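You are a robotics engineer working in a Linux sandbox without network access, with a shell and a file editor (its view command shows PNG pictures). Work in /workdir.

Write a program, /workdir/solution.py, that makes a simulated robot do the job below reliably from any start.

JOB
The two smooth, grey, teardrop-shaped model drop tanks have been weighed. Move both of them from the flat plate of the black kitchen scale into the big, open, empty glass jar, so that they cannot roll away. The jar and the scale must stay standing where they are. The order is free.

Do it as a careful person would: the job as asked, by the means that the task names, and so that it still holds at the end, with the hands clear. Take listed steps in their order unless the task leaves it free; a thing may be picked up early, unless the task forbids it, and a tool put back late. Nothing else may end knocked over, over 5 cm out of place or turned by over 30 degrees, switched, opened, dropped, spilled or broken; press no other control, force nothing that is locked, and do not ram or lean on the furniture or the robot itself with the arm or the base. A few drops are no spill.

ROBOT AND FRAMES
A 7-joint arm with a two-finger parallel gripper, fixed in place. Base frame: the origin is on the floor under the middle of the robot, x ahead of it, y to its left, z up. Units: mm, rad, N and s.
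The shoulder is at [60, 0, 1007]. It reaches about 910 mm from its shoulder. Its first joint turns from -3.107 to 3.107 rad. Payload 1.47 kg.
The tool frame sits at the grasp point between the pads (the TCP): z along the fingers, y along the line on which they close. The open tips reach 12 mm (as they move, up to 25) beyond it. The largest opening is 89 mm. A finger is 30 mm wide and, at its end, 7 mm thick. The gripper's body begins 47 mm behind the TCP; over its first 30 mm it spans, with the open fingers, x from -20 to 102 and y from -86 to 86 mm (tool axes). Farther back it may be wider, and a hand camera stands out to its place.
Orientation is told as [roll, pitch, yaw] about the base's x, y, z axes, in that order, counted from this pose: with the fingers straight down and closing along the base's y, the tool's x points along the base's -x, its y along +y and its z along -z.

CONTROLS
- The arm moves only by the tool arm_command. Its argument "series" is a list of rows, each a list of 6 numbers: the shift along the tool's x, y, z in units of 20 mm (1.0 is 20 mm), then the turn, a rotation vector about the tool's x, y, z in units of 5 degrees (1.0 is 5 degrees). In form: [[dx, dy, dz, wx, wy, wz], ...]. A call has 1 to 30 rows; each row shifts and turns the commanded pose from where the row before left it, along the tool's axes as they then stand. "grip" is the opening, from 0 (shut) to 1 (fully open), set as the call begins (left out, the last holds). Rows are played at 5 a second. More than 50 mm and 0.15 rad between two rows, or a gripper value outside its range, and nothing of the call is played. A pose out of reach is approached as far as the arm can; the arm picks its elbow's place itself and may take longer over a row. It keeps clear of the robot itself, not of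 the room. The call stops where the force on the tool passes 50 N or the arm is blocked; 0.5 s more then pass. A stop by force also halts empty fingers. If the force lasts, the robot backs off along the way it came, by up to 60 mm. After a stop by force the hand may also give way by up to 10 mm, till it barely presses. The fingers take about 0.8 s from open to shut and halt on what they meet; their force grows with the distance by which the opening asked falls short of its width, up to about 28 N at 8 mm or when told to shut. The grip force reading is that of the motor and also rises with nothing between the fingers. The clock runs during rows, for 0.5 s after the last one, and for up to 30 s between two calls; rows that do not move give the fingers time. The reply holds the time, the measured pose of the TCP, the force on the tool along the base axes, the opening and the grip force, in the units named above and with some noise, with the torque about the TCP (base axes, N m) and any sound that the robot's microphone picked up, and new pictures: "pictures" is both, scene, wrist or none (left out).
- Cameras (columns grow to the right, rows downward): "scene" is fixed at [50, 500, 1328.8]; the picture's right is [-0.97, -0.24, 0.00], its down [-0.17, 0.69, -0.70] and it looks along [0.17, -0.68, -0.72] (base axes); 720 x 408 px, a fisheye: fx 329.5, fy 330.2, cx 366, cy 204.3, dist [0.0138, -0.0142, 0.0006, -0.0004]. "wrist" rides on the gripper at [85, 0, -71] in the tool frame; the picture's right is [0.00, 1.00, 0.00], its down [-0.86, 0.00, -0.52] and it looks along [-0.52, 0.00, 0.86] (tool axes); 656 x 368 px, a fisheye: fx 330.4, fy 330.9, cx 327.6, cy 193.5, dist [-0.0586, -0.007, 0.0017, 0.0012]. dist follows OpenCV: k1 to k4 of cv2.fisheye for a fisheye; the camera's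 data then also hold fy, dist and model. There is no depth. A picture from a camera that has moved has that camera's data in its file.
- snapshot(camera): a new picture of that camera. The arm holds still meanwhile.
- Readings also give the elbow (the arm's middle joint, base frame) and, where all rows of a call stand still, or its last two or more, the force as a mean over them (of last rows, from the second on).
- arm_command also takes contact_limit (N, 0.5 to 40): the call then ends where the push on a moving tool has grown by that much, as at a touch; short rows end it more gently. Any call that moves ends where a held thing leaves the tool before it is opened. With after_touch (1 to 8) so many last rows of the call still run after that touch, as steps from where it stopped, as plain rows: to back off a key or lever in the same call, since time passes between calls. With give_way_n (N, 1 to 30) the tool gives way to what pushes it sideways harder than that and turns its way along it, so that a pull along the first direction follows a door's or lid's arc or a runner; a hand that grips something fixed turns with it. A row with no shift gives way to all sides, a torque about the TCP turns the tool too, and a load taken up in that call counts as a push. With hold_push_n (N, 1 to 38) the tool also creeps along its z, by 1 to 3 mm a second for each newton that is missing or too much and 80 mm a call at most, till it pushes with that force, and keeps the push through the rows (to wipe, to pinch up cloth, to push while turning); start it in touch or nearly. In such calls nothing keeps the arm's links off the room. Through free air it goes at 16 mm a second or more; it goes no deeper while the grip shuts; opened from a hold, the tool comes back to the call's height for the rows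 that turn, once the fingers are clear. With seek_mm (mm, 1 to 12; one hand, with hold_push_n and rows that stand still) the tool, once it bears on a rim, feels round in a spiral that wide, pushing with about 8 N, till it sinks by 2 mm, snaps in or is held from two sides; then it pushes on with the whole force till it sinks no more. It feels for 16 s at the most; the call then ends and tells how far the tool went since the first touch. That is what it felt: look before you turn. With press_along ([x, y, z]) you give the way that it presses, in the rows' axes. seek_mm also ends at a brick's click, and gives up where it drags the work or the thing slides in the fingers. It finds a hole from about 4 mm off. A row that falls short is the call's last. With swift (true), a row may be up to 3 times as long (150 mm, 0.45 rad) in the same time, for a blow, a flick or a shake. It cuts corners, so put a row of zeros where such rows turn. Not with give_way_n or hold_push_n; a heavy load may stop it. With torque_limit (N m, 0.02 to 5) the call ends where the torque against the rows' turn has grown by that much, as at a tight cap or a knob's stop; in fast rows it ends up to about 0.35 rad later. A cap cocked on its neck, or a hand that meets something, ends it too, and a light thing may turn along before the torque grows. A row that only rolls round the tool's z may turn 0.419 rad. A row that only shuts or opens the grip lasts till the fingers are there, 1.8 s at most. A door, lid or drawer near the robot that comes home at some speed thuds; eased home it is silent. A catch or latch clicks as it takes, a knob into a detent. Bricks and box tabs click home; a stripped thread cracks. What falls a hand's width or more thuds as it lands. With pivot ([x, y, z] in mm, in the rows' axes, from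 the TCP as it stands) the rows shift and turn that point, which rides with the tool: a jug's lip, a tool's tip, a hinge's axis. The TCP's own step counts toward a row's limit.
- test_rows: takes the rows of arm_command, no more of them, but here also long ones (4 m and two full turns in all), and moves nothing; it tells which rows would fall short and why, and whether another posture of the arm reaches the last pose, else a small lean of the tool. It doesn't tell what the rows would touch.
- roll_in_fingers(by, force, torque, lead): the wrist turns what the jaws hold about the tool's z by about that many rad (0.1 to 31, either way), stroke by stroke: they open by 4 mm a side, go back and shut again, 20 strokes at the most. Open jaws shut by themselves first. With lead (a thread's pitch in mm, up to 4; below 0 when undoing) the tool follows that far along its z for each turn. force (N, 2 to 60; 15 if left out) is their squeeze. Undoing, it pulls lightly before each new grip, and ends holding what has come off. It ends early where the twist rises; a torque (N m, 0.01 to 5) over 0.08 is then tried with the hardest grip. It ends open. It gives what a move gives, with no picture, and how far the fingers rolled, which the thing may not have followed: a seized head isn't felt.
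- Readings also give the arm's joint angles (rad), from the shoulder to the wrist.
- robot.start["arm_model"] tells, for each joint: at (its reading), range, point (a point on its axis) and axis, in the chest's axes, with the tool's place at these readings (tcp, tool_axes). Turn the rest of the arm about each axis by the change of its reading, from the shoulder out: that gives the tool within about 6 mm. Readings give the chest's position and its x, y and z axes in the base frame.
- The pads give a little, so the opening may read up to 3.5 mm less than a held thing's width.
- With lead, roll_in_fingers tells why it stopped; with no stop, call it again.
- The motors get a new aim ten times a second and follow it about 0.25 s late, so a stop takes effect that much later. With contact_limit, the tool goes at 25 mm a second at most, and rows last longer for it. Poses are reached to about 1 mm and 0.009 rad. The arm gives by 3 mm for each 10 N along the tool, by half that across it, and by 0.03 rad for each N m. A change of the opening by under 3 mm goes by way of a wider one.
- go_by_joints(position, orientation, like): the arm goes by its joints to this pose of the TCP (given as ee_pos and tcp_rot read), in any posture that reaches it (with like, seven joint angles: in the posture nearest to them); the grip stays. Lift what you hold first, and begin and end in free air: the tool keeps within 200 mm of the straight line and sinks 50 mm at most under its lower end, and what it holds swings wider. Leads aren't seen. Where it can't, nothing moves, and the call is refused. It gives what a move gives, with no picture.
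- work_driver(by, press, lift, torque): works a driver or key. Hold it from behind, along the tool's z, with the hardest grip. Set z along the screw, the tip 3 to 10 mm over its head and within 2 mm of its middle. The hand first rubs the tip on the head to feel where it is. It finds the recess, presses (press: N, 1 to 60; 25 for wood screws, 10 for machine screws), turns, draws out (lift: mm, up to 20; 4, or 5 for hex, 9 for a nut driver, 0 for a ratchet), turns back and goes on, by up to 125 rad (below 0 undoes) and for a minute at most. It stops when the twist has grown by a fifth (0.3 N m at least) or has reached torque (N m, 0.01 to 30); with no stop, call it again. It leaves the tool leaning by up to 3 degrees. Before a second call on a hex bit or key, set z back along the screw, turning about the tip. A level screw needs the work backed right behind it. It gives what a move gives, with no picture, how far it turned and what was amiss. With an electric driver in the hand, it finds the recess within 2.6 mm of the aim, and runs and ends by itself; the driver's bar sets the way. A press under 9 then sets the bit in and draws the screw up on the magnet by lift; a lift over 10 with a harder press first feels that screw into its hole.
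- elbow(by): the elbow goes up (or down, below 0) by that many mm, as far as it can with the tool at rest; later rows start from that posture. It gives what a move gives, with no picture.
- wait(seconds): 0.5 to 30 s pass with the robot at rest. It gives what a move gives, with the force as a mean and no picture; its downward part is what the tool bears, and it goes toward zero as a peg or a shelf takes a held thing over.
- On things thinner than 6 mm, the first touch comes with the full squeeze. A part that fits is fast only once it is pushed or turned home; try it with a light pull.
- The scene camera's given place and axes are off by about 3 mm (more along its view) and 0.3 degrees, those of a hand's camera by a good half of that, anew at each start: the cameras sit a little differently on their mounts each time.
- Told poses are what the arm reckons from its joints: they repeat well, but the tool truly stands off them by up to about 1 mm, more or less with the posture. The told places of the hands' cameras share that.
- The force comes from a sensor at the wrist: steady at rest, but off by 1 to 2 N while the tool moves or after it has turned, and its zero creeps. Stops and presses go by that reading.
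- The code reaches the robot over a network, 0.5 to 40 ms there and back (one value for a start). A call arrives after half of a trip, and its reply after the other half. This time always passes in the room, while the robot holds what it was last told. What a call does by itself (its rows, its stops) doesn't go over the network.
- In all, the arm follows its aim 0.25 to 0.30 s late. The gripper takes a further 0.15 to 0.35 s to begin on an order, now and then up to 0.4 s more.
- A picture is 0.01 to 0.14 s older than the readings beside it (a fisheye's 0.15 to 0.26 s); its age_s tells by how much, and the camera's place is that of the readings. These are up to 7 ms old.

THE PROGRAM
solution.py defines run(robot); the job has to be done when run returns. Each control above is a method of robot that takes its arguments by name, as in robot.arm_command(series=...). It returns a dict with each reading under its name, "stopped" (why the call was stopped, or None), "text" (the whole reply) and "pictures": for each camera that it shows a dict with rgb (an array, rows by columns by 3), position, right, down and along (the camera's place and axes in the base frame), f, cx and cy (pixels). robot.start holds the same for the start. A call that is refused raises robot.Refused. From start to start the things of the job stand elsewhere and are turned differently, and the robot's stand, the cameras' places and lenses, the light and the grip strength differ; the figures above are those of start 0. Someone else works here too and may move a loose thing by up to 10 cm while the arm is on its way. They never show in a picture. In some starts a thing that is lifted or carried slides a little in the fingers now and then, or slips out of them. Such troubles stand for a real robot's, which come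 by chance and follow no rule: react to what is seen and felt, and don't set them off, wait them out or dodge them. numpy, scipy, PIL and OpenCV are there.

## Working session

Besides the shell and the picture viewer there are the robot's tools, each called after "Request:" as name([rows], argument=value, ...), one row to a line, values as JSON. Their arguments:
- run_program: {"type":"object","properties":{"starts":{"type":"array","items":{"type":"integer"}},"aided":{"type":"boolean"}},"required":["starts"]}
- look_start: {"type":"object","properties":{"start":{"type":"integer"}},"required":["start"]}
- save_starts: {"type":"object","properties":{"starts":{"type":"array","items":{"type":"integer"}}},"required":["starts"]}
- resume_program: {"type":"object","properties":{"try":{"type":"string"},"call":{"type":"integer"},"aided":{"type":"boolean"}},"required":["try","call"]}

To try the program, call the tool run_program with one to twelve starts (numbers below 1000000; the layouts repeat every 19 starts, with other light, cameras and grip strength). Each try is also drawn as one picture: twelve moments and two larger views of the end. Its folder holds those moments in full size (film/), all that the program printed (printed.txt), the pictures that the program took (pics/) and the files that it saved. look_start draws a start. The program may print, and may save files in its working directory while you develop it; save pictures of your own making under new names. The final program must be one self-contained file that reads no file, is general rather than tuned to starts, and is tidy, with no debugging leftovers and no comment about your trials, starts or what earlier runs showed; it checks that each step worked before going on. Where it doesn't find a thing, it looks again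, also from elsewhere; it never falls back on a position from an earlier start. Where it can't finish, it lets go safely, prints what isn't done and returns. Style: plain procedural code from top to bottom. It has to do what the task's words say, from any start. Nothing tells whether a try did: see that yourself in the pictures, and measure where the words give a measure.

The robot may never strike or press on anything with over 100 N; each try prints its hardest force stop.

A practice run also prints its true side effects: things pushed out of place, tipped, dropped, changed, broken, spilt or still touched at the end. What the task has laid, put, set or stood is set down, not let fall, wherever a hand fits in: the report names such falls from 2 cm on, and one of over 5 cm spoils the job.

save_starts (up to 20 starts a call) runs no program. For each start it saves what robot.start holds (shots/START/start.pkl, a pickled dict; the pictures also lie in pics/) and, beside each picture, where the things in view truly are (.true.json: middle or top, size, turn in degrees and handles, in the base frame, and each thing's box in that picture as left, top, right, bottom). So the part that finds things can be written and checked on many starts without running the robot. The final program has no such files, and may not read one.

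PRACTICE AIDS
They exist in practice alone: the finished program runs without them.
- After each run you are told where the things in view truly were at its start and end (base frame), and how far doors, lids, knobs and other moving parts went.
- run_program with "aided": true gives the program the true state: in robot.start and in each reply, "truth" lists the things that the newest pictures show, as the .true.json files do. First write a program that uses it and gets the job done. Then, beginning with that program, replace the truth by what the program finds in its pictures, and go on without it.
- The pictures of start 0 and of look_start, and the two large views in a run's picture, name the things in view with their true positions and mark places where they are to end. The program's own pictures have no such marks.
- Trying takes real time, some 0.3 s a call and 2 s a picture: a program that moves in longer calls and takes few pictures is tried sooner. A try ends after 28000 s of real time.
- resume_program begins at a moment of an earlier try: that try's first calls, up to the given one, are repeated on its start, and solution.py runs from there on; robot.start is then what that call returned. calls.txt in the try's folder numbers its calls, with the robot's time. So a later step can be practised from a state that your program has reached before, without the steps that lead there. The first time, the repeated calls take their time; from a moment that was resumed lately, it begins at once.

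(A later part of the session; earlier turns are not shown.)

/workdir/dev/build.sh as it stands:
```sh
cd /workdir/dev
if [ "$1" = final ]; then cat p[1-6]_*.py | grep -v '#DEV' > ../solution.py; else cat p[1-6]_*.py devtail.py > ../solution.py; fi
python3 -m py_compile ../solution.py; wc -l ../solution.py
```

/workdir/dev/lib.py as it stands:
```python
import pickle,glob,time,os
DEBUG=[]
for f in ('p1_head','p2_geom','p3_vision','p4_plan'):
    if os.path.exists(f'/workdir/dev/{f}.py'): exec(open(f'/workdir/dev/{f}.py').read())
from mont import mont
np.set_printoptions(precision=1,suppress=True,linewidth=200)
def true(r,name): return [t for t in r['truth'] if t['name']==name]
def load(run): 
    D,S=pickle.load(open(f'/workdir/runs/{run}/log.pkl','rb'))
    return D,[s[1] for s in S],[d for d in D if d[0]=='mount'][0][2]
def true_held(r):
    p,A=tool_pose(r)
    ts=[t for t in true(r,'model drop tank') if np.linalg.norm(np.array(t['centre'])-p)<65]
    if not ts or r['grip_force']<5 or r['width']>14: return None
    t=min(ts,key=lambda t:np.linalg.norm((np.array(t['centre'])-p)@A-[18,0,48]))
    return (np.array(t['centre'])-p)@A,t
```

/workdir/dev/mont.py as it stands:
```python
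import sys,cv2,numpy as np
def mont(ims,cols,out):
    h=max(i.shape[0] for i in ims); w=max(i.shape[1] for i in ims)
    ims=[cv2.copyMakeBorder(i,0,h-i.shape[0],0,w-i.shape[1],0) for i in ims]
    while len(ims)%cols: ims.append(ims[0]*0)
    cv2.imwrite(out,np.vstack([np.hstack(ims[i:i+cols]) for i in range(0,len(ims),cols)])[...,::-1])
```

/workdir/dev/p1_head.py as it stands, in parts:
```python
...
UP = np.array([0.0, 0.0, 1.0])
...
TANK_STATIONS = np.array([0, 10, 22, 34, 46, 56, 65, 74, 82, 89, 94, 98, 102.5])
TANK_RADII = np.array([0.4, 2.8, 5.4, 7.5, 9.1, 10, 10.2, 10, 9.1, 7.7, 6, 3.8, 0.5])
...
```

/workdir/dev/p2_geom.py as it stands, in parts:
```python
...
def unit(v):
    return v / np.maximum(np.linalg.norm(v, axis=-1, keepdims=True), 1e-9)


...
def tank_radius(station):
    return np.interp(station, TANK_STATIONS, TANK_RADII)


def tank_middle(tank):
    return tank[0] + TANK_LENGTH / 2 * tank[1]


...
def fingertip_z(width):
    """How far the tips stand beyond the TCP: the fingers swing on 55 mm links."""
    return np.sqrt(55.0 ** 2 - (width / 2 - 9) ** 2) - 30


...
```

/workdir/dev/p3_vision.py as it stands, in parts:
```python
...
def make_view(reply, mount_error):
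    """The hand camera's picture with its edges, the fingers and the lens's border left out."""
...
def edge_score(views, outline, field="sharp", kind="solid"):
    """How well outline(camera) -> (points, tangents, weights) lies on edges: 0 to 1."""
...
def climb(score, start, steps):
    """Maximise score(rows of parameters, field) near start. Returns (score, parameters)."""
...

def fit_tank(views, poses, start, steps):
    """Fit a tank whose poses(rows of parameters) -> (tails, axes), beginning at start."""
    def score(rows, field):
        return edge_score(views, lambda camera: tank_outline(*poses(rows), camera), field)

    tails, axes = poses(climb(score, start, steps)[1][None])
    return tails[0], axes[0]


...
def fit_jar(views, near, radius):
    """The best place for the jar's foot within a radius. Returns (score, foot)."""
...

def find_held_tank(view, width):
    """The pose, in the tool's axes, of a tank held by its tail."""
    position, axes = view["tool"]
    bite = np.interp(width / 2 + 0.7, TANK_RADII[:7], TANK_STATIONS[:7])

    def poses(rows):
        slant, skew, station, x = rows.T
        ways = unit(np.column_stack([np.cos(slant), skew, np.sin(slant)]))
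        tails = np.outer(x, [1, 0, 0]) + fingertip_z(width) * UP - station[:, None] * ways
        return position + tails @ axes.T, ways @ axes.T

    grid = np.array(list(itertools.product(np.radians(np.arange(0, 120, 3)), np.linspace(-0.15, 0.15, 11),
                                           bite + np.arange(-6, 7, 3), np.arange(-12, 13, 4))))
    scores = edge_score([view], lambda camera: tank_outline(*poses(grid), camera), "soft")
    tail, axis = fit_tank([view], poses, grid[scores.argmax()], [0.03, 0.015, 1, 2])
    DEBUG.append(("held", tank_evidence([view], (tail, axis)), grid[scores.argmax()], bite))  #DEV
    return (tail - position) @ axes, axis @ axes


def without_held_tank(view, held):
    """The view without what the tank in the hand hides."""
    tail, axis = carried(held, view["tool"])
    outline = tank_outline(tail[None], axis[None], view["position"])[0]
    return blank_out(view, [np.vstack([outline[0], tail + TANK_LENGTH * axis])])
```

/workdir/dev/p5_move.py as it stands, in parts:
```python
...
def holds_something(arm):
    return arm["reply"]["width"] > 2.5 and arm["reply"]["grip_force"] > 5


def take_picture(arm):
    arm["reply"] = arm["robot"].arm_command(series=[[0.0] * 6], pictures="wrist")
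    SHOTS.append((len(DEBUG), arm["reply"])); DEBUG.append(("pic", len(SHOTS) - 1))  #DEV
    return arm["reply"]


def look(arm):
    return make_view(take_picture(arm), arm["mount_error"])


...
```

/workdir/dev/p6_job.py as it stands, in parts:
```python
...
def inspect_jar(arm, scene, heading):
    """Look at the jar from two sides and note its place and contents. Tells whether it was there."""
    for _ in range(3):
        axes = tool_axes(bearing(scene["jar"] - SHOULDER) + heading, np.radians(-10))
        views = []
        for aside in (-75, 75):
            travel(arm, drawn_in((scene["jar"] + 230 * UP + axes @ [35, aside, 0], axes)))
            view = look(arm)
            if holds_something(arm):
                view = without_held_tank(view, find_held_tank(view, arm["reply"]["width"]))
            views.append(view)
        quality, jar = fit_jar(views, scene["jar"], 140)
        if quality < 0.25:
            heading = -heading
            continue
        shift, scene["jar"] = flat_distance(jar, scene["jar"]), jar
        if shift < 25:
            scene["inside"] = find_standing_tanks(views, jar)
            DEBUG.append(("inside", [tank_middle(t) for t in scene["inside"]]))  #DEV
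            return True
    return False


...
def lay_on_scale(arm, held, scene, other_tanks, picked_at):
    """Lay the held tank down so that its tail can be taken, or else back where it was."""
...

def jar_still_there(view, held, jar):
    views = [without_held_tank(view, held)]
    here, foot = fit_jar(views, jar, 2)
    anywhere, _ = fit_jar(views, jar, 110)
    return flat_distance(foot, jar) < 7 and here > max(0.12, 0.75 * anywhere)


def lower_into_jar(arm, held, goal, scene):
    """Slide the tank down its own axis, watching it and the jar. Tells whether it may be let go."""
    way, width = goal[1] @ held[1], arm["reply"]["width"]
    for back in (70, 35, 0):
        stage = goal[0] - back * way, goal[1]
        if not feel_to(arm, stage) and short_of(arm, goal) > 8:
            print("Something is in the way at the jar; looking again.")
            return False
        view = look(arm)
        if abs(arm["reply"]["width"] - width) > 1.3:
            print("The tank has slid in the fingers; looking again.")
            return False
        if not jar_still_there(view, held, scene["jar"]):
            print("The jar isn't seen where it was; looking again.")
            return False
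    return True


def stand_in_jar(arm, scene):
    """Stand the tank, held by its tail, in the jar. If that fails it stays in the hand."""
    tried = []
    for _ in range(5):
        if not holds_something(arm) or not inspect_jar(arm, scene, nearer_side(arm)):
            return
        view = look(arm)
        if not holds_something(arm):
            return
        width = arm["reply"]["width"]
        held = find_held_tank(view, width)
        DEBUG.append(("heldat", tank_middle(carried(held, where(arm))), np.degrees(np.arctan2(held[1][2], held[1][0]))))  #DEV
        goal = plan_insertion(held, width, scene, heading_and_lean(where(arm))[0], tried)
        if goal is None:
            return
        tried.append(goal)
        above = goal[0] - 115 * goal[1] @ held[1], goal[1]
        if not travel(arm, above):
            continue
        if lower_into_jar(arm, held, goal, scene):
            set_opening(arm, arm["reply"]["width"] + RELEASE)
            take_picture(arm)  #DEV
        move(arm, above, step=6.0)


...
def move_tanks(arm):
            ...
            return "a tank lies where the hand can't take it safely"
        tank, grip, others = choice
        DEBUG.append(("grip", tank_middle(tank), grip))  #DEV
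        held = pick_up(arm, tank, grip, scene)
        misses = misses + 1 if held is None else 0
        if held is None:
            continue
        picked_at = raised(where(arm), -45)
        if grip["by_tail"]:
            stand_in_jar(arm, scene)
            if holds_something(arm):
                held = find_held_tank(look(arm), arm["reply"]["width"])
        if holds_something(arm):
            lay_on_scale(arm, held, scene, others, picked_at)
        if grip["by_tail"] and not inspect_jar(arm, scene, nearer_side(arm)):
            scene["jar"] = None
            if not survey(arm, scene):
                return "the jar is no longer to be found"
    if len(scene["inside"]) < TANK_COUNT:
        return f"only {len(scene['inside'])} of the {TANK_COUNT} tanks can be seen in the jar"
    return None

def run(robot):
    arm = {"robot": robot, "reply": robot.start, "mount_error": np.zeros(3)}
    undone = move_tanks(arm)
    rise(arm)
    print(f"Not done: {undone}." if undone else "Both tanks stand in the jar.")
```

View /workdir/dev/o.png

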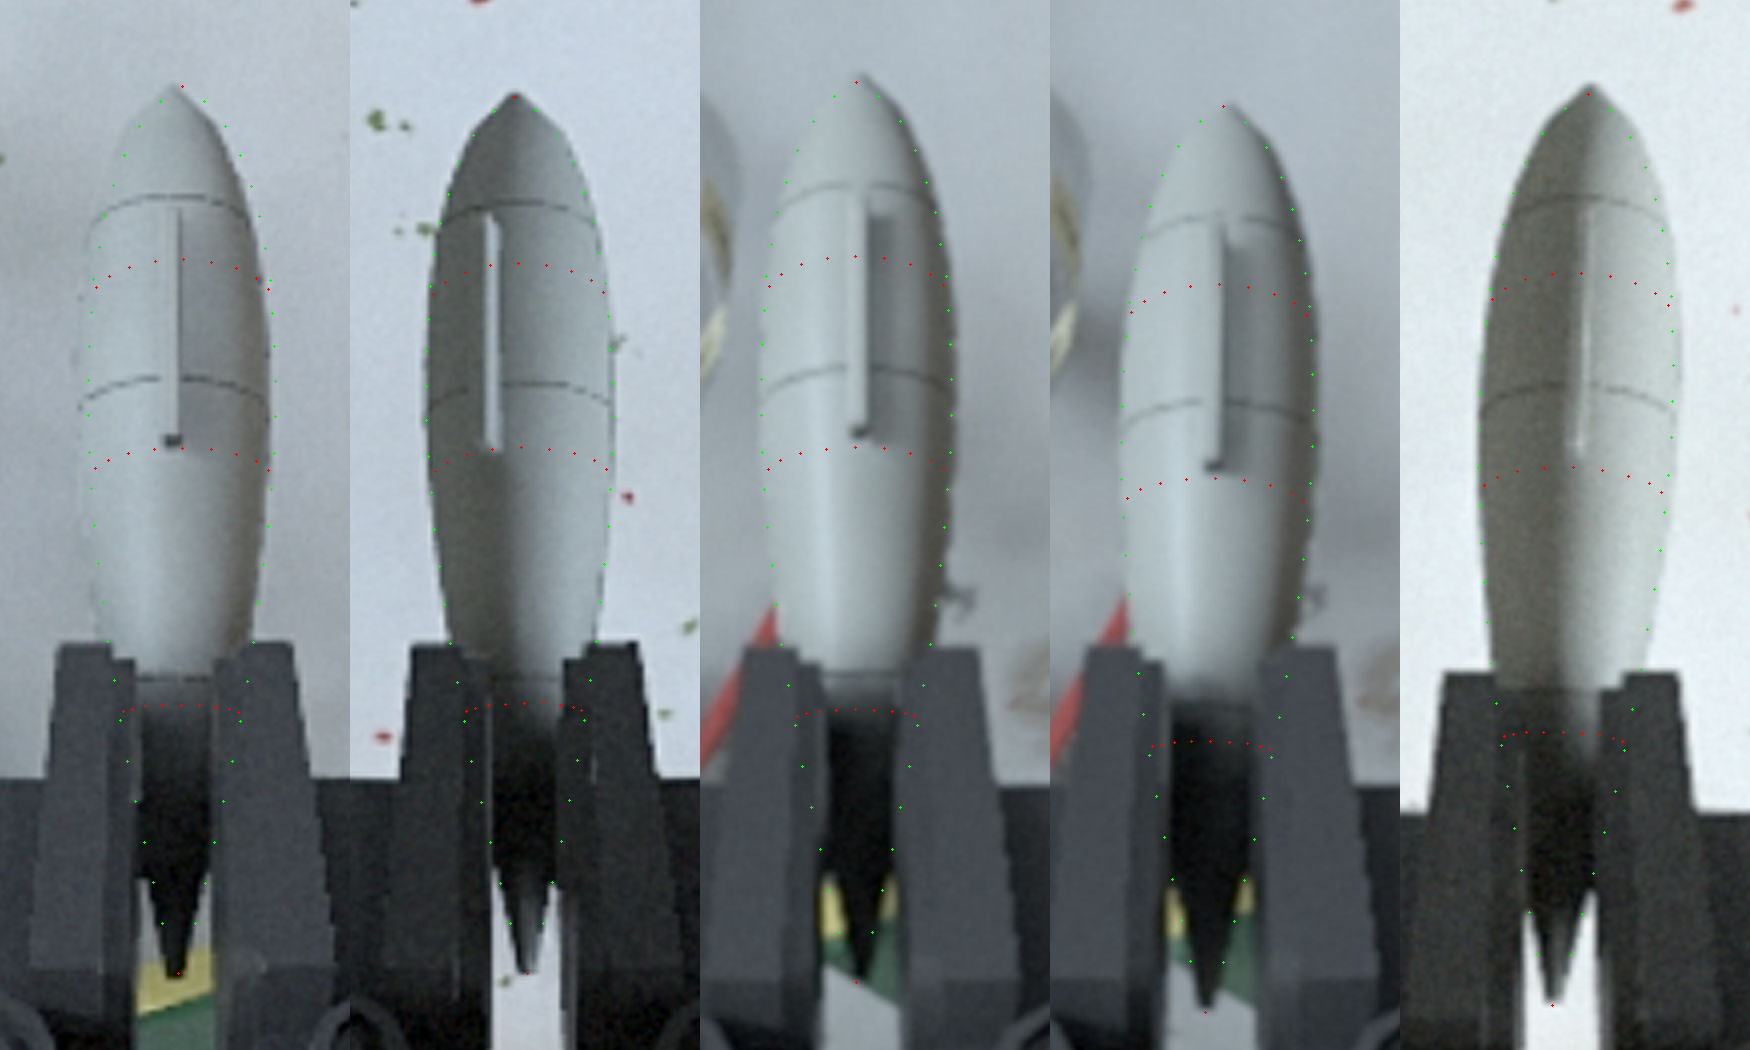

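```bash
cd /workdir/dev; python3 - <<'E'
s=open('p3_vision.py').read()
a=s.index('def find_held_tank'); b=s.index('def without_held_tank')
s=s[:a]+'''def find_held_tank(view, width, before):
    """The pose, in the tool's axes, of a tank held by its tail.

    One picture tells depth poorly, so the fit keeps near the bite that the
    fingers' opening implies and near the place on the pads where it was before.
    """
    position, axes = view["tool"]
    bite = np.interp(width / 2 + 0.6, TANK_RADII[:7], TANK_STATIONS[:7])
    pinch_x = (before[0] + bite * before[1])[0]

    def poses(rows):
        slant, skew, station, x = rows.T
        ways = unit(np.column_stack([np.cos(slant), skew, np.sin(slant)]))
        return np.outer(x, [1, 0, 0]) + fingertip_z(width) * UP - station[:, None] * ways, ways

    def score(rows, field):
        tails, ways = (part @ axes.T for part in poses(rows))
        fit = sum(share * edge_score([view], lambda camera: edges(position + tails, ways, camera), field, "glass")
                  for share, edges in ((0.7, tank_outline), (0.3, tank_seams)))
        return fit - 0.003 * (rows[:, 2] - bite) ** 2 - 0.01 * np.abs(rows[:, 3] - pinch_x)

    grid = np.array(list(itertools.product(np.radians(np.arange(0, 120, 2)), np.linspace(-0.15, 0.15, 11),
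                                           bite + np.arange(-4, 5, 2), pinch_x + np.arange(-9, 10, 3))))
    quality, best = climb(score, grid[score(grid, "soft").argmax()], [0.02, 0.015, 1, 1.5])
    DEBUG.append(("held", quality, best * [57.3, 1, 1, 1], bite, pinch_x))  #DEV
    tails, ways = poses(best[None])
    return (tails[0], ways[0]) if quality > 0.12 else before


'''+s[b:]
s=s.replace('''def fit_tank(''','''def tank_seams(tails, axes, camera):
    """Both edges of the two dark seams round each tank's belly, on the camera's side."""
    stations = np.repeat([58.3, 59.5, 79.7, 81.1], 8)[:, None]
    angles = np.tile(np.linspace(-1, 1, 8), 4)[:, None]
    aside, axes = unit(np.cross(axes, camera - tails))[:, None], axes[:, None]
    outward = np.cos(angles) * np.cross(aside, axes) + np.sin(angles) * aside
    return tails[:, None] + stations * axes + tank_radius(stations) * outward, np.cross(axes, outward), 1.0


def fit_tank(''')
open('p3_vision.py','w').write(s)
E
cat > t8.py <<'E'
from lib import *
import sys
np.set_printoptions(precision=2)
th=np.radians(50); a=np.array([np.cos(th),0,np.sin(th)]); h0=(np.array([-15+8.7/np.sin(th),0,25])-21*a,a)
for run in sys.argv[1:]:
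    D,S,me=load(run)
    for i,r in enumerate(S):
        h=true_held(r)
        if h:
            c,t=h; t0=time.time(); f=find_held_tank(make_view(r,me),r['width'],h0); d=DEBUG[-1]
            print(run,i,round(r['width'],1),np.round(tank_middle(f)+1.8*np.array([.76,0,-.65])-c,1),'%.2f'%d[1],d[2],'%.1f %.1f %.2f'%(d[3],d[4],time.time()-t0))
E
python3 t8.py 005_start0 005_start1 005_start2
```

```text
005_start0 6 8.4 [ 0.8 -0.5 -1.1] 0.50 [47.55 -0.01 19.33 -4.26] 19.2 -4.8 0.79
005_start0 7 8.4 [-0.1 -0.6 -1.1] 0.43 [47.89 -0.01 19.08 -4.78] 19.2 -4.8 0.58
005_start0 8 8.4 [ 0.  -0.7 -1.1] 0.42 [47.89 -0.01 18.98 -4.78] 19.2 -4.8 0.55
005_start0 9 8.4 [-0.1 -0.6 -1.1] 0.41 [48.   -0.01 18.98 -4.78] 19.2 -4.8 0.58
005_start0 15 7.6 [ 0.6 -0.3 -1.1] 0.50 [47.6   0.02 17.98 -5.97] 17.4 -6.0 0.59
005_start0 16 7.6 [ 0.7  0.3 -0.4] 0.37 [48.    0.03 17.38 -6.34] 17.4 -6.0 0.55
005_start0 17 7.6 [ 0.8  0.2 -0.7] 0.39 [47.83  0.02 17.88 -5.97] 17.4 -6.0 0.54
005_start0 18 7.6 [ 1.3 -0.3 -1.5] 0.48 [47.88  0.02 17.78 -6.12] 17.4 -6.0 0.57
005_start0 19 7.6 [ 0.5 -0.1 -1.6] 0.40 [47.54  0.02 17.98 -5.97] 17.4 -6.0 0.56
005_start0 20 7.6 [ 1.3  0.5 -0.9] 0.42 [47.83  0.02 17.88 -5.97] 17.4 -6.0 0.54
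005_start0 27 7.6 [ 0.   0.2 -0.8] 0.43 [47.71 -0.02 18.38 -5.97] 17.4 -6.0 0.54
005_start0 28 7.6 [-0.3  0.5 -0.9] 0.46 [48.06 -0.02 18.53 -5.97] 17.4 -6.0 0.59
005_start0 29 7.6 [-0.2  0.5 -0.9] 0.45 [47.88 -0.02 18.48 -5.97] 17.4 -6.0 0.55
005_start0 30 7.6 [ 0.   0.7 -0.6] 0.50 [47.6  -0.02 18.38 -5.97] 17.4 -6.0 0.53
005_start0 31 7.6 [ 0.2  0.1 -0.7] 0.47 [47.6  -0.02 17.88 -5.97] 17.4 -6.0 0.54
005_start0 32 7.6 [ 0.4  0.6 -1.6] 0.45 [47.43 -0.03 18.38 -5.97] 17.4 -6.0 0.58
005_start1 6 8.0 [-0.2  0.3 -3. ] 0.40 [45.2  -0.   19.31 -5.37] 18.3 -5.4 0.55
005_start1 7 8.0 [ 0.7  0.1 -0.9] 0.48 [47.61  0.01 18.26 -4.7 ] 18.3 -5.4 0.55
005_start1 8 8.0 [ 0.6  0.  -0.9] 0.49 [47.72  0.   18.31 -4.62] 18.3 -5.4 0.56
005_start1 9 8.0 [ 0.7 -0.9 -2.2] 0.42 [45.43 -0.   19.06 -5.37] 18.3 -5.4 0.55
005_start1 10 8.0 [ 0.5 -0.1 -2.6] 0.43 [45.43 -0.   19.21 -5.15] 18.3 -5.4 0.57
005_start1 11 8.0 [ 0.2  0.5 -2.3] 0.42 [45.6   0.   19.16 -5.37] 18.3 -5.4 0.56
005_start1 25 9.2 [ 1.   0.1 -1.4] 0.45 [49.48  0.03 22.23 -3.59] 21.1 -3.6 0.63
005_start1 26 9.2 [ 1.  -0.3 -1.5] 0.49 [48.8   0.03 22.73 -3.59] 21.1 -3.6 0.71
005_start1 27 9.2 [ 0.9 -0.2 -1.2] 0.47 [48.85  0.03 22.43 -3.82] 21.1 -3.6 0.63
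005_start1 28 9.2 [ 0.5 -0.2 -2.7] 0.45 [47.99  0.03 23.58 -3.59] 21.1 -3.6 0.64
005_start1 29 9.2 [ 1.1  0.3 -1.7] 0.48 [48.74  0.03 22.33 -3.59] 21.1 -3.6 0.76
005_start1 30 9.2 [ 1.1  0.3 -1.9] 0.48 [48.51  0.02 22.48 -3.59] 21.1 -3.6 0.68
005_start1 31 9.2 [ 0.7 -0.2 -1.9] 0.37 [48.45  0.02 22.58 -3.59] 21.1 -3.6 0.63
005_start1 32 9.2 [ 1.8  0.3 -2.9] 0.27 [45.43  0.03 22.58 -3.59] 21.1 -3.6 0.62
005_start1 33 9.2 [ 1.1  0.1 -0.7] 0.35 [47.02  0.01 21.33 -4.72] 21.1 -3.6 0.64
005_start2 6 7.7 [ 1.5  0.2 -1.9] 0.45 [46.87  0.06 17.67 -4.24] 17.6 -5.8 0.61
005_start2 7 7.7 [ 0.5  0.  -2.8] 0.49 [44.97  0.05 18.37 -5.82] 17.6 -5.8 0.55
005_start2 8 7.7 [ 1.3  0.  -0.5] 0.46 [47.72  0.05 16.62 -5.07] 17.6 -5.8 0.65
005_start2 9 7.7 [ 1.3  0.2 -1.3] 0.45 [47.61  0.05 16.87 -4.69] 17.6 -5.8 0.55
005_start2 10 7.7 [-0.   0.1 -3.8] 0.48 [44.12  0.05 18.87 -5.97] 17.6 -5.8 0.55
005_start2 11 7.7 [ 2.1  0.1 -0.8] 0.47 [46.97  0.04 16.97 -4.84] 17.6 -5.8 0.55
005_start2 24 7.7 [ 0.7  0.2 -0.5] 0.51 [48.29  0.03 17.77 -5.59] 17.6 -5.8 0.64
005_start2 25 7.7 [ 1.  -0.1  0.2] 0.51 [48.58  0.03 17.17 -5.89] 17.6 -5.8 0.54
005_start2 26 7.7 [ 0.9 -0.2 -0. ] 0.51 [48.4   0.03 17.37 -5.82] 17.6 -5.8 0.55
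005_start2 27 7.7 [ 0.5  0.7 -1.5] 0.52 [48.    0.03 17.87 -5.44] 17.6 -5.8 0.56
005_start2 28 7.7 [ 0.3 -0.   0.2] 0.51 [48.75  0.03 17.12 -5.82] 17.6 -5.8 0.60
005_start2 29 7.7 [ 0.2 -0.1  0.1] 0.48 [48.81  0.03 17.17 -5.82] 17.6 -5.8 0.56
005_start2 30 7.7 [ 1.4  0.6 -0.8] 0.39 [47.09 -0.   17.22 -5.82] 17.6 -5.8 0.58
005_start2 31 7.1 [0.5 0.3 0.4] 0.37 [47.6   0.03 15.58 -6.71] 16.2 -6.7 0.65
005_start2 32 6.8 [ 0.4  0.4 -0.4] 0.49 [46.51  0.01 15.14 -7.15] 15.5 -7.2 0.60
```

```bash
cd /workdir/dev; python3 - <<'E'
s=open('p3_vision.py').read()
s=s.replace("    pinch_x = (before[0] + bite * before[1])[0]\n","    pinch_x = before[0][0] + before[1][0] * (fingertip_z(width) - before[0][2]) / before[1][2]\n")
s=s.replace("np.radians(np.arange(0, 120, 2))","np.radians(np.arange(14, 120, 2))")
open('p3_vision.py','w').write(s)
s=open('p6_job.py').read()
s=s.replace('''            view = look(arm)
            if holds_something(arm):
                view = without_held_tank(view, find_held_tank(view, arm["reply"]["width"]))
            views.append(view)
''','''            views.append(look(arm))
''')
s=s.replace('''def jar_still_there(view, held, jar):
    views = [without_held_tank(view, held)]
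    here, foot = fit_jar(views, jar, 2)
    anywhere, _ = fit_jar(views, jar, 110)''','''def jar_still_there(view, jar):
    here, foot = fit_jar([view], jar, 2)
    anywhere, _ = fit_jar([view], jar, 110)''')
s=s.replace('jar_still_there(view, held, scene["jar"])','jar_still_there(view, scene["jar"])')
s=s.replace('''        view = look(arm)
        if not holds_something(arm):
            return
        width = arm["reply"]["width"]
        held = find_held_tank(view, width)
''','''        if not holds_something(arm):
            return
        held, width = arm["held"], arm["reply"]["width"]
''')
s=s.replace('''        if grip["by_tail"]:
            stand_in_jar(arm, scene)
            if holds_something(arm):
                held = find_held_tank(look(arm), arm["reply"]["width"])
        if holds_something(arm):
            lay_on_scale(arm, held, scene, others, picked_at)''','''        arm["held"] = held
        if grip["by_tail"]:
            stand_in_jar(arm, scene)
        if holds_something(arm):
            lay_on_scale(arm, arm["held"], scene, others, picked_at)''')
s=s.replace('"mount_error": np.zeros(3)}','"mount_error": np.zeros(3), "held": None}')
open('p6_job.py','w').write(s)
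s=open('p5_move.py').read()
s=s.replace('''    return make_view(take_picture(arm), arm["mount_error"])
''','''    """A new view. A tank held by its tail is measured afresh and left out of it."""
    view = make_view(take_picture(arm), arm["mount_error"])
    if holds_something(arm) and arm["reply"]["width"] < 14:
        arm["held"] = find_held_tank(view, arm["reply"]["width"], arm["held"])
        return without_held_tank(view, arm["held"])
    return view
''')
open('p5_move.py','w').write(s)
E
sh build.sh
cat > ev.py <<'E'
from lib import *
import sys
for run in sys.argv[1:]:
    run=run.split('/')[-1]
    D,S,me=load(run); out=[]; r=None; lastjar=None; lastt=None
    for k,d in enumerate(D):
        if d[0]=='pic':
            r=S[d[1]]; n=d[1]
            if 'truth' in r:
                j=true(r,'waste jar')
                if j:
                    j=np.array(j[0]['centre'])
                    if lastjar is not None and np.linalg.norm(j-lastjar)>2.5: out.append('JARMOVE%d(%.0f)'%(n,np.linalg.norm(j-lastjar)))
                    lastjar=j
                h=true_held(r)
                if h and lastt is not None and np.linalg.norm(h[0]-lastt)>2.5: out.append('SLIDE%d%s'%(n,np.round(h[0]-lastt)))
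                lastt=h[0] if h else None
        elif d[0]=='grip': out.append('\n   p%d %s%d/%d'%(n,'TAIL' if d[2]['by_tail'] else 'BELLY',d[2]['tilt'],d[2]['opening']))
        elif d[0]=='STOP': out.append('STOP@p%d(%s|%.0f)'%(n,d[2][:28],d[3]))
        elif d[0]=='inside':
            e=[];q=k-1
            while D[q][0] in('tank','colour'):
                if D[q][0]=='tank': e.append(D[q][1])
                q-=1
            out.append('in%d[%s]'%(len(d[1]),' '.join('%.0f'%(100*x) for x in sorted(e)[::-1][:3])))
        elif d[0] in('JOINTS','REFUSED'): out.append(d[0])
        elif d[0]=='note': out.append(str(d[1]))
    print(run,' '.join(out))
E
python3 ev.py ../runs/005*
```

```text
1014 ../solution.py
005_start0 
   p4 TAIL50/30 in0[6 5 5] in0[7 5 4] 
   p13 TAIL50/30 in0[5 5 5] in1[26 11 8] 
   p25 TAIL50/30 in1[20 10 9] in1[21 13 10] in1[21 13 11] in2[24 22 8]
005_start1 
   p4 TAIL50/30 in0[4 4 4] in1[15 10 10] in1[18 10 10] in1[17 10 8] JOINTS in1[15 13 11] 
   p23 TAIL50/30 in1[16 11 9] REFUSED in1[17 10 9] in2[17 15 14]
005_start2 
   p4 TAIL50/30 in0[7 5 5] in2[36 18 14] 
   p16 BELLY0/38 
   p19 BELLY0/38 
   p22 TAIL50/30 in1[20 11 9] REFUSED in1[17 10 9] in1[23 13 12] in1[25 15 11] in1[27 9 8] JOINTS in2[35 16 14]
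```

Request:
run_program(starts=[3,4,5,6,7,8,9,10], aided=true)

```text
start 3: the program ran to its end; ended at 233 s after 112 calls; force stops 0; side effects: none; picture: runs/006_start3/film.png
truly, at the start (base frame, mm): model drop tank middle [522.0, 328.0, 769.0], turned 7.0 degrees; waste jar middle [437.0, 508.0, 786.0], turned -129.0 degrees; model drop tank middle [611.0, 312.0, 769.0], turned -135.0 degrees; kitchen scale tare button middle [558.0, 240.0, 759.0], slid to -0.0 (shut 0.0, open 2.0)
truly, at the end (base frame, mm): model drop tank middle [480.0, 456.0, 749.0], turned 34.0 degrees; waste jar middle [437.0, 508.0, 786.0], turned -129.0 degrees; model drop tank middle [690.0, 545.0, 750.0], turned -98.0 degrees; airbrush trigger middle [287.0, 914.0, 846.0], slid to -0.0 (shut 0.0, open 4.0); airbrush middle [285.0, 910.0, 827.0], turned -31.0 degrees; paint stirrer middle [396.0, 685.0, 742.0], turned -47.0 degrees; airbrush holder middle [261.0, 903.0, 791.0], turned -45.0 degrees; paint stirrer middle [414.0, 718.0, 742.0], turned -41.0 degrees; spare mixing cup middle [502.0, 693.0, 759.0], turned -5.0 degrees; spare mixing cup middle [523.0, 764.0, 759.0], turned -45.0 degrees; air hose middle [482.0, 906.0, 763.0]; spare airbrush middle [188.0, 1082.0, 820.0], turned -153.0 degrees; spare mixing cup middle [566.0, 693.0, 759.0], turned 35.0 degrees
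truly, parts that move: kitchen scale tare button slides from 0 (shut) to 2 (open) mm: -0 at the start, -0 to -0 on the way, -0 at the end; shaker switch turns from -14 (shut) to 14 (open) degrees: -14 at the start, -14 to -14 on the way, -14 at the end; airbrush trigger slides from 0 (shut) to 4 (open) mm: -0 at the start, -0 to -0 on the way, -0 at the end
Not done: only 0 of the 2 tanks can be seen in the jar.

start 4: the program ran to its end; ended at 289 s after 138 calls; force stops 0; side effects: paint brush was pushed out of place; picture: runs/006_start4/film.png
truly, at the start (base frame, mm): model drop tank middle [549.0, 315.0, 769.0], turned -121.0 degrees; waste jar middle [461.0, 478.0, 786.0], turned 46.0 degrees; model drop tank middle [622.0, 263.0, 769.0], turned -99.0 degrees; kitchen scale tare button middle [593.0, 204.0, 759.0], slid to -0.0 (shut 0.0, open 2.0)
truly, at the end (base frame, mm): model drop tank middle [473.0, 472.0, 795.0], turned -25.0 degrees; waste jar middle [461.0, 478.0, 786.0], turned 46.0 degrees; model drop tank middle [628.0, 446.0, 748.0], turned 163.0 degrees; airbrush trigger middle [322.0, 879.0, 846.0], slid to -0.0 (shut 0.0, open 4.0); airbrush middle [321.0, 874.0, 827.0], turned -31.0 degrees; airbrush holder middle [296.0, 867.0, 791.0], turned -45.0 degrees; paint stirrer middle [432.0, 650.0, 742.0], turned -47.0 degrees; paint stirrer middle [450.0, 682.0, 742.0], turned -41.0 degrees; spare airbrush middle [223.0, 1047.0, 820.0], turned -153.0 degrees; spare mixing cup middle [537.0, 658.0, 759.0], turned -5.0 degrees; spare mixing cup middle [559.0, 728.0, 759.0], turned -45.0 degrees; air hose middle [517.0, 870.0, 763.0]; spare airbrush middle [257.0, 1080.0, 820.0], turned -153.0 degrees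; airbrush stand middle [322.0, 1084.0, 802.0], turned -45.0 degrees
truly, parts that move: kitchen scale tare button slides from 0 (shut) to 2 (open) mm: -0 at the start, -0 to -0 on the way, -0 at the end; airbrush trigger slides from 0 (shut) to 4 (open) mm: -0 at the start, -0 to -0 on the way, -0 at the end; pressure knob turns from 0 (shut) to 240 (open) degrees: 120 at the start, 120 to 120 on the way, 120 at the end
Not done: only 1 of the 2 tanks can be seen in the jar.

start 5: the program ran to its end; ended at 283 s after 160 calls; force stops 0; side effects: drop tank on the floor; picture: runs/006_start5/film.png
truly, at the start (base frame, mm): model drop tank middle [541.0, 316.0, 769.0], turned -137.0 degrees; waste jar middle [266.0, 471.0, 786.0], turned 155.0 degrees; model drop tank middle [646.0, 304.0, 769.0], turned -145.0 degrees
truly, at the end (base frame, mm): model drop tank middle [541.0, 316.0, 769.0], turned -137.0 degrees; waste jar middle [266.0, 471.0, 786.0], turned 155.0 degrees; kitchen scale tare button middle [558.0, 240.0, 759.0], slid to -0.0 (shut 0.0, open 2.0); kitchen scale middle [580.0, 340.0, 749.0], turned -45.0 degrees; art brush middle [615.0, 502.0, 745.0], turned -37.0 degrees; left model wing middle [815.0, 292.0, 747.0], turned -45.0 degrees; sponge middle [778.0, 538.0, 756.0]; spare mixing cup middle [502.0, 693.0, 759.0], turned -5.0 degrees; spare mixing cup middle [565.0, 693.0, 759.0], turned 35.0 degrees
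truly, parts that move: kitchen scale tare button slides from 0 (shut) to 2 (open) mm: -0 at the start, -0 to -0 on the way, -0 at the end; airbrush trigger slides from 0 (shut) to 4 (open) mm: -0 at the start, -0 to -0 on the way, -0 at the end
The tank is no longer where it was; looking again.
The tank is no longer where it was; looking again.
The tank is no longer where it was; looking again.
The tank is no longer where it was; looking again.
The tank is no longer where it was; looking again.
The tank is no longer where it was; looking again.
The tank is no longer where it was; looking again.
The tank is no longer where it was; looking again.
The tank is no longer where it was; looking again.
The tank is no longer where it was; looking again.
The tank is no longer where it was; looking again.
The tank is no longer where it was; looking again.
The tank is no longer where it was; looking again.
Not done: only 0 of the 2 tanks can be seen in the jar.

start 6: the program ran to its end; ended at 425 s after 209 calls; force stops 0; side effects: none; picture: runs/006_start6/film.png
truly, at the start (base frame, mm): model drop tank middle [656.0, 405.0, 769.0], turned -160.0 degrees; waste jar middle [484.0, 588.0, 786.0], turned -125.0 degrees; model drop tank middle [705.0, 290.0, 769.0], turned 41.0 degrees; kitchen scale tare button middle [629.0, 240.0, 759.0], slid to -0.0 (shut 0.0, open 2.0); kitchen scale middle [650.0, 340.0, 749.0], turned -45.0 degrees
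truly, at the end (base frame, mm): model drop tank middle [533.0, 490.0, 749.0], turned 91.0 degrees; waste jar middle [484.0, 588.0, 786.0], turned -125.0 degrees; model drop tank middle [773.0, 290.0, 756.0], turned 127.0 degrees; airbrush trigger middle [357.0, 914.0, 846.0], slid to -0.0 (shut 0.0, open 4.0); airbrush middle [356.0, 910.0, 827.0], turned -31.0 degrees; airbrush holder middle [331.0, 903.0, 791.0], turned -45.0 degrees; paint stirrer middle [467.0, 686.0, 742.0], turned -47.0 degrees; paint stirrer middle [485.0, 718.0, 742.0], turned -41.0 degrees; spare mixing cup middle [572.0, 693.0, 759.0], turned -5.0 degrees; spare airbrush middle [258.0, 1082.0, 820.0], turned -153.0 degrees
truly, parts that move: kitchen scale tare button slides from 0 (shut) to 2 (open) mm: -0 at the start, -0 to -0 on the way, -0 at the end; airbrush trigger slides from 0 (shut) to 4 (open) mm: -0 at the start, -0 to -0 on the way, -0 at the end
Not done: only 0 of the 2 tanks can be seen in the jar.

start 7: the program ran to its end; ended at 156 s after 76 calls; force stops 0; side effects: none; picture: runs/006_start7/film.png
truly, at the start (base frame, mm): model drop tank middle [571.0, 381.0, 769.0], turned -64.0 degrees; waste jar middle [291.0, 392.0, 786.0], turned 131.0 degrees; model drop tank middle [576.0, 271.0, 769.0], turned 156.0 degrees; kitchen scale tare button middle [522.0, 205.0, 759.0], slid to -0.0 (shut 0.0, open 2.0); kitchen scale middle [544.0, 304.0, 749.0], turned -45.0 degrees
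truly, at the end (base frame, mm): model drop tank middle [283.0, 387.0, 792.0], turned -158.0 degrees; waste jar middle [291.0, 392.0, 786.0], turned 131.0 degrees; model drop tank middle [285.0, 405.0, 791.0], turned -148.0 degrees; kitchen scale tare button middle [522.0, 205.0, 759.0], slid to -0.0 (shut 0.0, open 2.0); kitchen scale middle [544.0, 304.0, 749.0], turned -45.0 degrees; art brush middle [580.0, 467.0, 745.0], turned -37.0 degrees; left model wing middle [779.0, 257.0, 747.0], turned -45.0 degrees; sponge middle [742.0, 502.0, 756.0]; spare mixing cup middle [530.0, 658.0, 759.0], turned 35.0 degrees
truly, parts that move: kitchen scale tare button slides from 0 (shut) to 2 (open) mm: -0 at the start, -0 to -0 on the way, -0 at the end; airbrush trigger slides from 0 (shut) to 4 (open) mm: -0 at the start, -0 to -0 on the way, -0 at the end
Both tanks stand in the jar.

start 8: the program ran to its end; ended at 205 s after 98 calls; force stops 0; side effects: none; picture: runs/006_start8/film.png
truly, at the start (base frame, mm): model drop tank middle [651.0, 371.0, 769.0], turned -20.0 degrees; waste jar middle [384.0, 451.0, 786.0], turned -67.0 degrees; model drop tank middle [602.0, 287.0, 769.0], turned -154.0 degrees; kitchen scale tare button middle [558.0, 240.0, 759.0], slid to -0.0 (shut 0.0, open 2.0)
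truly, at the end (base frame, mm): model drop tank middle [382.0, 436.0, 794.0], turned -144.0 degrees; waste jar middle [384.0, 451.0, 786.0], turned -67.0 degrees; model drop tank middle [373.0, 460.0, 795.0], turned 145.0 degrees; paint stirrer middle [396.0, 686.0, 742.0], turned -47.0 degrees; paint stirrer middle [414.0, 718.0, 742.0], turned -41.0 degrees; spare mixing cup middle [502.0, 693.0, 759.0], turned -5.0 degrees; spare mixing cup middle [565.0, 693.0, 759.0], turned 35.0 degrees; art brush middle [615.0, 502.0, 745.0], turned -37.0 degrees; spare mixing cup middle [523.0, 764.0, 759.0], turned -45.0 degrees; kitchen scale middle [580.0, 340.0, 749.0], turned -45.0 degrees; kitchen scale tare button middle [558.0, 240.0, 759.0], slid to -0.0 (shut 0.0, open 2.0); airbrush holder middle [261.0, 903.0, 791.0], turned -45.0 degrees; air hose middle [481.0, 906.0, 763.0]; waste jar lid middle [725.0, 676.0, 746.0], turned -45.0 degrees
truly, parts that move: kitchen scale tare button slides from 0 (shut) to 2 (open) mm: -0 at the start, -0 to -0 on the way, -0 at the end
Both tanks stand in the jar.

start 9: the program ran to its end; ended at 271 s after 131 calls; force stops 0; side effects: drop tank on the floor; picture: runs/006_start9/film.png
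truly, at the start (base frame, mm): model drop tank middle [542.0, 345.0, 769.0], turned 58.0 degrees; waste jar middle [387.0, 362.0, 786.0], turned -34.0 degrees; model drop tank middle [621.0, 316.0, 769.0], turned 2.0 degrees; kitchen scale tare button middle [522.0, 205.0, 759.0], slid to -0.0 (shut 0.0, open 2.0); kitchen scale middle [544.0, 304.0, 749.0], turned -45.0 degrees
truly, at the end (base frame, mm): waste jar middle [387.0, 362.0, 786.0], turned -34.0 degrees; model drop tank middle [394.0, 349.0, 795.0], turned -75.0 degrees; kitchen scale middle [544.0, 304.0, 749.0], turned -45.0 degrees; art brush middle [580.0, 467.0, 745.0], turned -37.0 degrees; kitchen scale tare button middle [522.0, 205.0, 759.0], slid to -0.0 (shut 0.0, open 2.0); spare mixing cup middle [466.0, 658.0, 759.0], turned -5.0 degrees; spare mixing cup middle [530.0, 658.0, 759.0], turned 35.0 degrees; paint stirrer middle [361.0, 650.0, 742.0], turned -47.0 degrees; paint stirrer middle [379.0, 682.0, 742.0], turned -41.0 degrees; sponge middle [742.0, 502.0, 756.0]; spare mixing cup middle [488.0, 729.0, 759.0], turned -45.0 degrees; waste jar lid middle [689.0, 640.0, 746.0], turned -45.0 degrees; left model wing middle [779.0, 257.0, 747.0], turned -45.0 degrees
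truly, parts that move: kitchen scale tare button slides from 0 (shut) to 2 (open) mm: -0 at the start, -0 to -0 on the way, -0 at the end; airbrush trigger slides from 0 (shut) to 4 (open) mm: -0 at the start, -0 to -0 on the way, -0 at the end
Both tanks stand in the jar.

start 10: the program ran to its end; ended at 235 s after 112 calls; force stops 0; side effects: none; picture: runs/006_start10/film.png
truly, at the start (base frame, mm): model drop tank middle [583.0, 368.0, 769.0], turned -61.0 degrees; waste jar middle [384.0, 583.0, 786.0], turned -168.0 degrees; model drop tank middle [686.0, 403.0, 769.0], turned -151.0 degrees
truly, at the end (base frame, mm): model drop tank middle [386.0, 593.0, 791.0], turned 139.0 degrees; waste jar middle [385.0, 583.0, 786.0], turned -168.0 degrees; model drop tank middle [372.0, 580.0, 791.0], turned 100.0 degrees; kitchen scale tare button middle [593.0, 275.0, 759.0], slid to -0.0 (shut 0.0, open 2.0); kitchen scale middle [615.0, 375.0, 749.0], turned -45.0 degrees; art brush middle [650.0, 538.0, 745.0], turned -37.0 degrees; left model wing middle [850.0, 327.0, 747.0], turned -45.0 degrees; sponge middle [813.0, 573.0, 756.0]; spare mixing cup middle [601.0, 729.0, 759.0], turned 35.0 degrees
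truly, parts that move: kitchen scale tare button slides from 0 (shut) to 2 (open) mm: -0 at the start, -0 to -0 on the way, -0 at the end; airbrush trigger slides from 0 (shut) to 4 (open) mm: -0 at the start, -0 to -0 on the way, -0 at the end
Both tanks stand in the jar.
```

```bash
cd /workdir/dev; python3 ev.py ../runs/006*; ls ../runs/006_start3; head -c 1500 ../runs/006_start3/calls.txt
```

```text
006_start10 
   p4 TAIL50/30 in1[18 6 3] in1[22 12 7] 
   p15 TAIL50/30 in2[36 19 19] REFUSED in2[35 18 16] in2[36 19 15] 
   p24 TAIL50/30 in2[36 22 21] in2[32 29 17]
006_start3 
   p4 TAIL50/30 STOP@p5(stopped in row 3: the held t|235) in0[11 9 9] in0[11 9 7] 
   p11 BELLY0/38 
   p14 TAIL50/30 STOP@p15(stopped in row 4: the held t|208) in0[6 6 6] in1[16 10 6] in1[20 9 8] in0[12 10 7] JOINTS in0[7 5 4]
006_start4 
   p4 TAIL50/30 STOP@p5(stopped in row 3: the held t|67) in0[8 4 4] in0[5 4 3] 
   p11 TAIL50/30 STOP@p12(stopped in row 5: the held t|1) in0[5 5 4] in0[4 4 4] 
   p18 TAIL50/30 STOP@p19(stopped in row 4: the held t|28) 
   p21 TAIL50/30 in0[5 3 3] in1[21 8 7] in1[23 7 6] in1[20 9 9] JOINTS in1[27 11 11]
006_start5 
   p4 TAIL50/30 STOP@p5(stopped in row 24: the held |37) in0[5 3 3] in0[3 3 3] 
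   p11 TAIL50/30 
   p14 TAIL50/30 
   p17 BELLY0/38 
   p20 TAIL50/30 
   p23 TAIL50/30 
   p26 BELLY0/38 
   p29 TAIL50/30 
   p32 TAIL50/30 
   p35 BELLY0/38 
   p38 TAIL50/30 
   p41 TAIL50/30 
   p44 BELLY0/38 
   p47 TAIL50/30
006_start6 
   p4 TAIL50/30 STOP@p5(stopped in row 12: the held |70) in0[11 8 7] in0[9 9 8] 
   p11 BELLY0/38 
   p14 TAIL50/30 STOP@p15(stopped in row 4: the held t|46) in0[9 8 7] in0[10 9 6] in0[11 8 8] in0[6 6 6] JOINTS in0[10 7 7] 
   p28 BELLY24/38 
   p31 TAIL42/30 STOP@p32(stopped in row 7: the held t|74) in0[9 7 6] in0[9 9 8] 
   p38 BELLY12/38 
   p41 TAIL50/30 STOP@p42(stopped in row 11: the held |17) in0[11 9 7] in0[8 7 7] in0[9 6 5] in0[6 6 5] JOINTS in0[10 8 8]
006_start7 
   p4 TAIL50/30 in0[7 7 7] STOP@p9(stopped in row 9: the force |1) in1[26 10 9] 
   p15 TAIL42/30 in2[64 22 17] in2[45 33 13]
006_start8 
   p4 TAIL50/30 in0[6 5 5] in1[49 11 10] 
   p15 BELLY0/38 
   p18 TAIL50/30 in1[24 8 8] in1[28 14 13] in2[29 15]
006_start9 
   p4 BELLY0/38 
   p7 BELLY0/38 
   p10 TAIL50/30 STOP@p11(stopped in row 16: the held |23) in0[5 5 5] in0[8 5 4] 
   p17 BELLY0/38 
   p20 TAIL50/30 in0[6 5 4] STOP@p25(stopped in row 9: the force |1) in1[36 12 10] in1[35 10 10] in2[33 18 11]
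calls.txt
film
film.png
log.pkl
pics
printed.txt
solution.py
1 1.2 s arm_command
2 5.5 s arm_command
3 6.3 s arm_command
4 8.2 s arm_command
5 9.0 s arm_command
6 11.0 s arm_command
7 11.7 s arm_command
8 15.6 s arm_command
9 18.2 s arm_command
10 19.7 s arm_command
11 21.0 s arm_command
12 21.7 s arm_command
13 25.4 s arm_command
14 26.8 s arm_command
15 28.8 s arm_command
16 29.5 s arm_command
17 31.2 s arm_command
18 33.4 s arm_command
19 35.1 s arm_command
20 36.9 s arm_command
21 38.5 s arm_command
22 39.5 s arm_command
23 44.3 s arm_command
24 45.0 s arm_command
25 46.7 s arm_command
26 47.4 s arm_command
27 51.6 s arm_command
28 52.4 s arm_command
29 54.8 s arm_command
30 56.3 s arm_command
31 60.6 s arm_command
32 65.5 s arm_command
33 66.3 s arm_command
34 67.5 s arm_command
35 68.3 s arm_command
36 72.1 s arm_command
37 77.9 s arm_command
38 79.8 s arm_command
39 80.6 s arm_command
40 82.4 s arm_command
41 84.6 s arm_command
42 86.1 s arm_command
43 87.9 s arm_command
44 93.4 s arm_command
45 96.3 s arm_command
46 97.9 s arm_command
47 99.7 s arm_command
48 101.4 s arm_command
49 103.4 s arm_command
50 105.9 s arm_command
51 106.6 s arm_command
52 108.7 s arm_command
53 110.2 s arm_command
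54 113.8 s arm_command
55 117.2 s arm_command
56 119.3 s arm_command
57 120.1 s arm_command
58 122.7 s arm_command
59 124.9 s arm_command
60 126.4 s arm_command
61 128.2 s arm_command
62 129.8 s arm_command
63 131.0 s arm_command
64 134.6 s arm_command
65 135.4 s arm_command
66 137.1 s arm_command
67 137.9 s arm_command
68 142.1 s arm_comma
```

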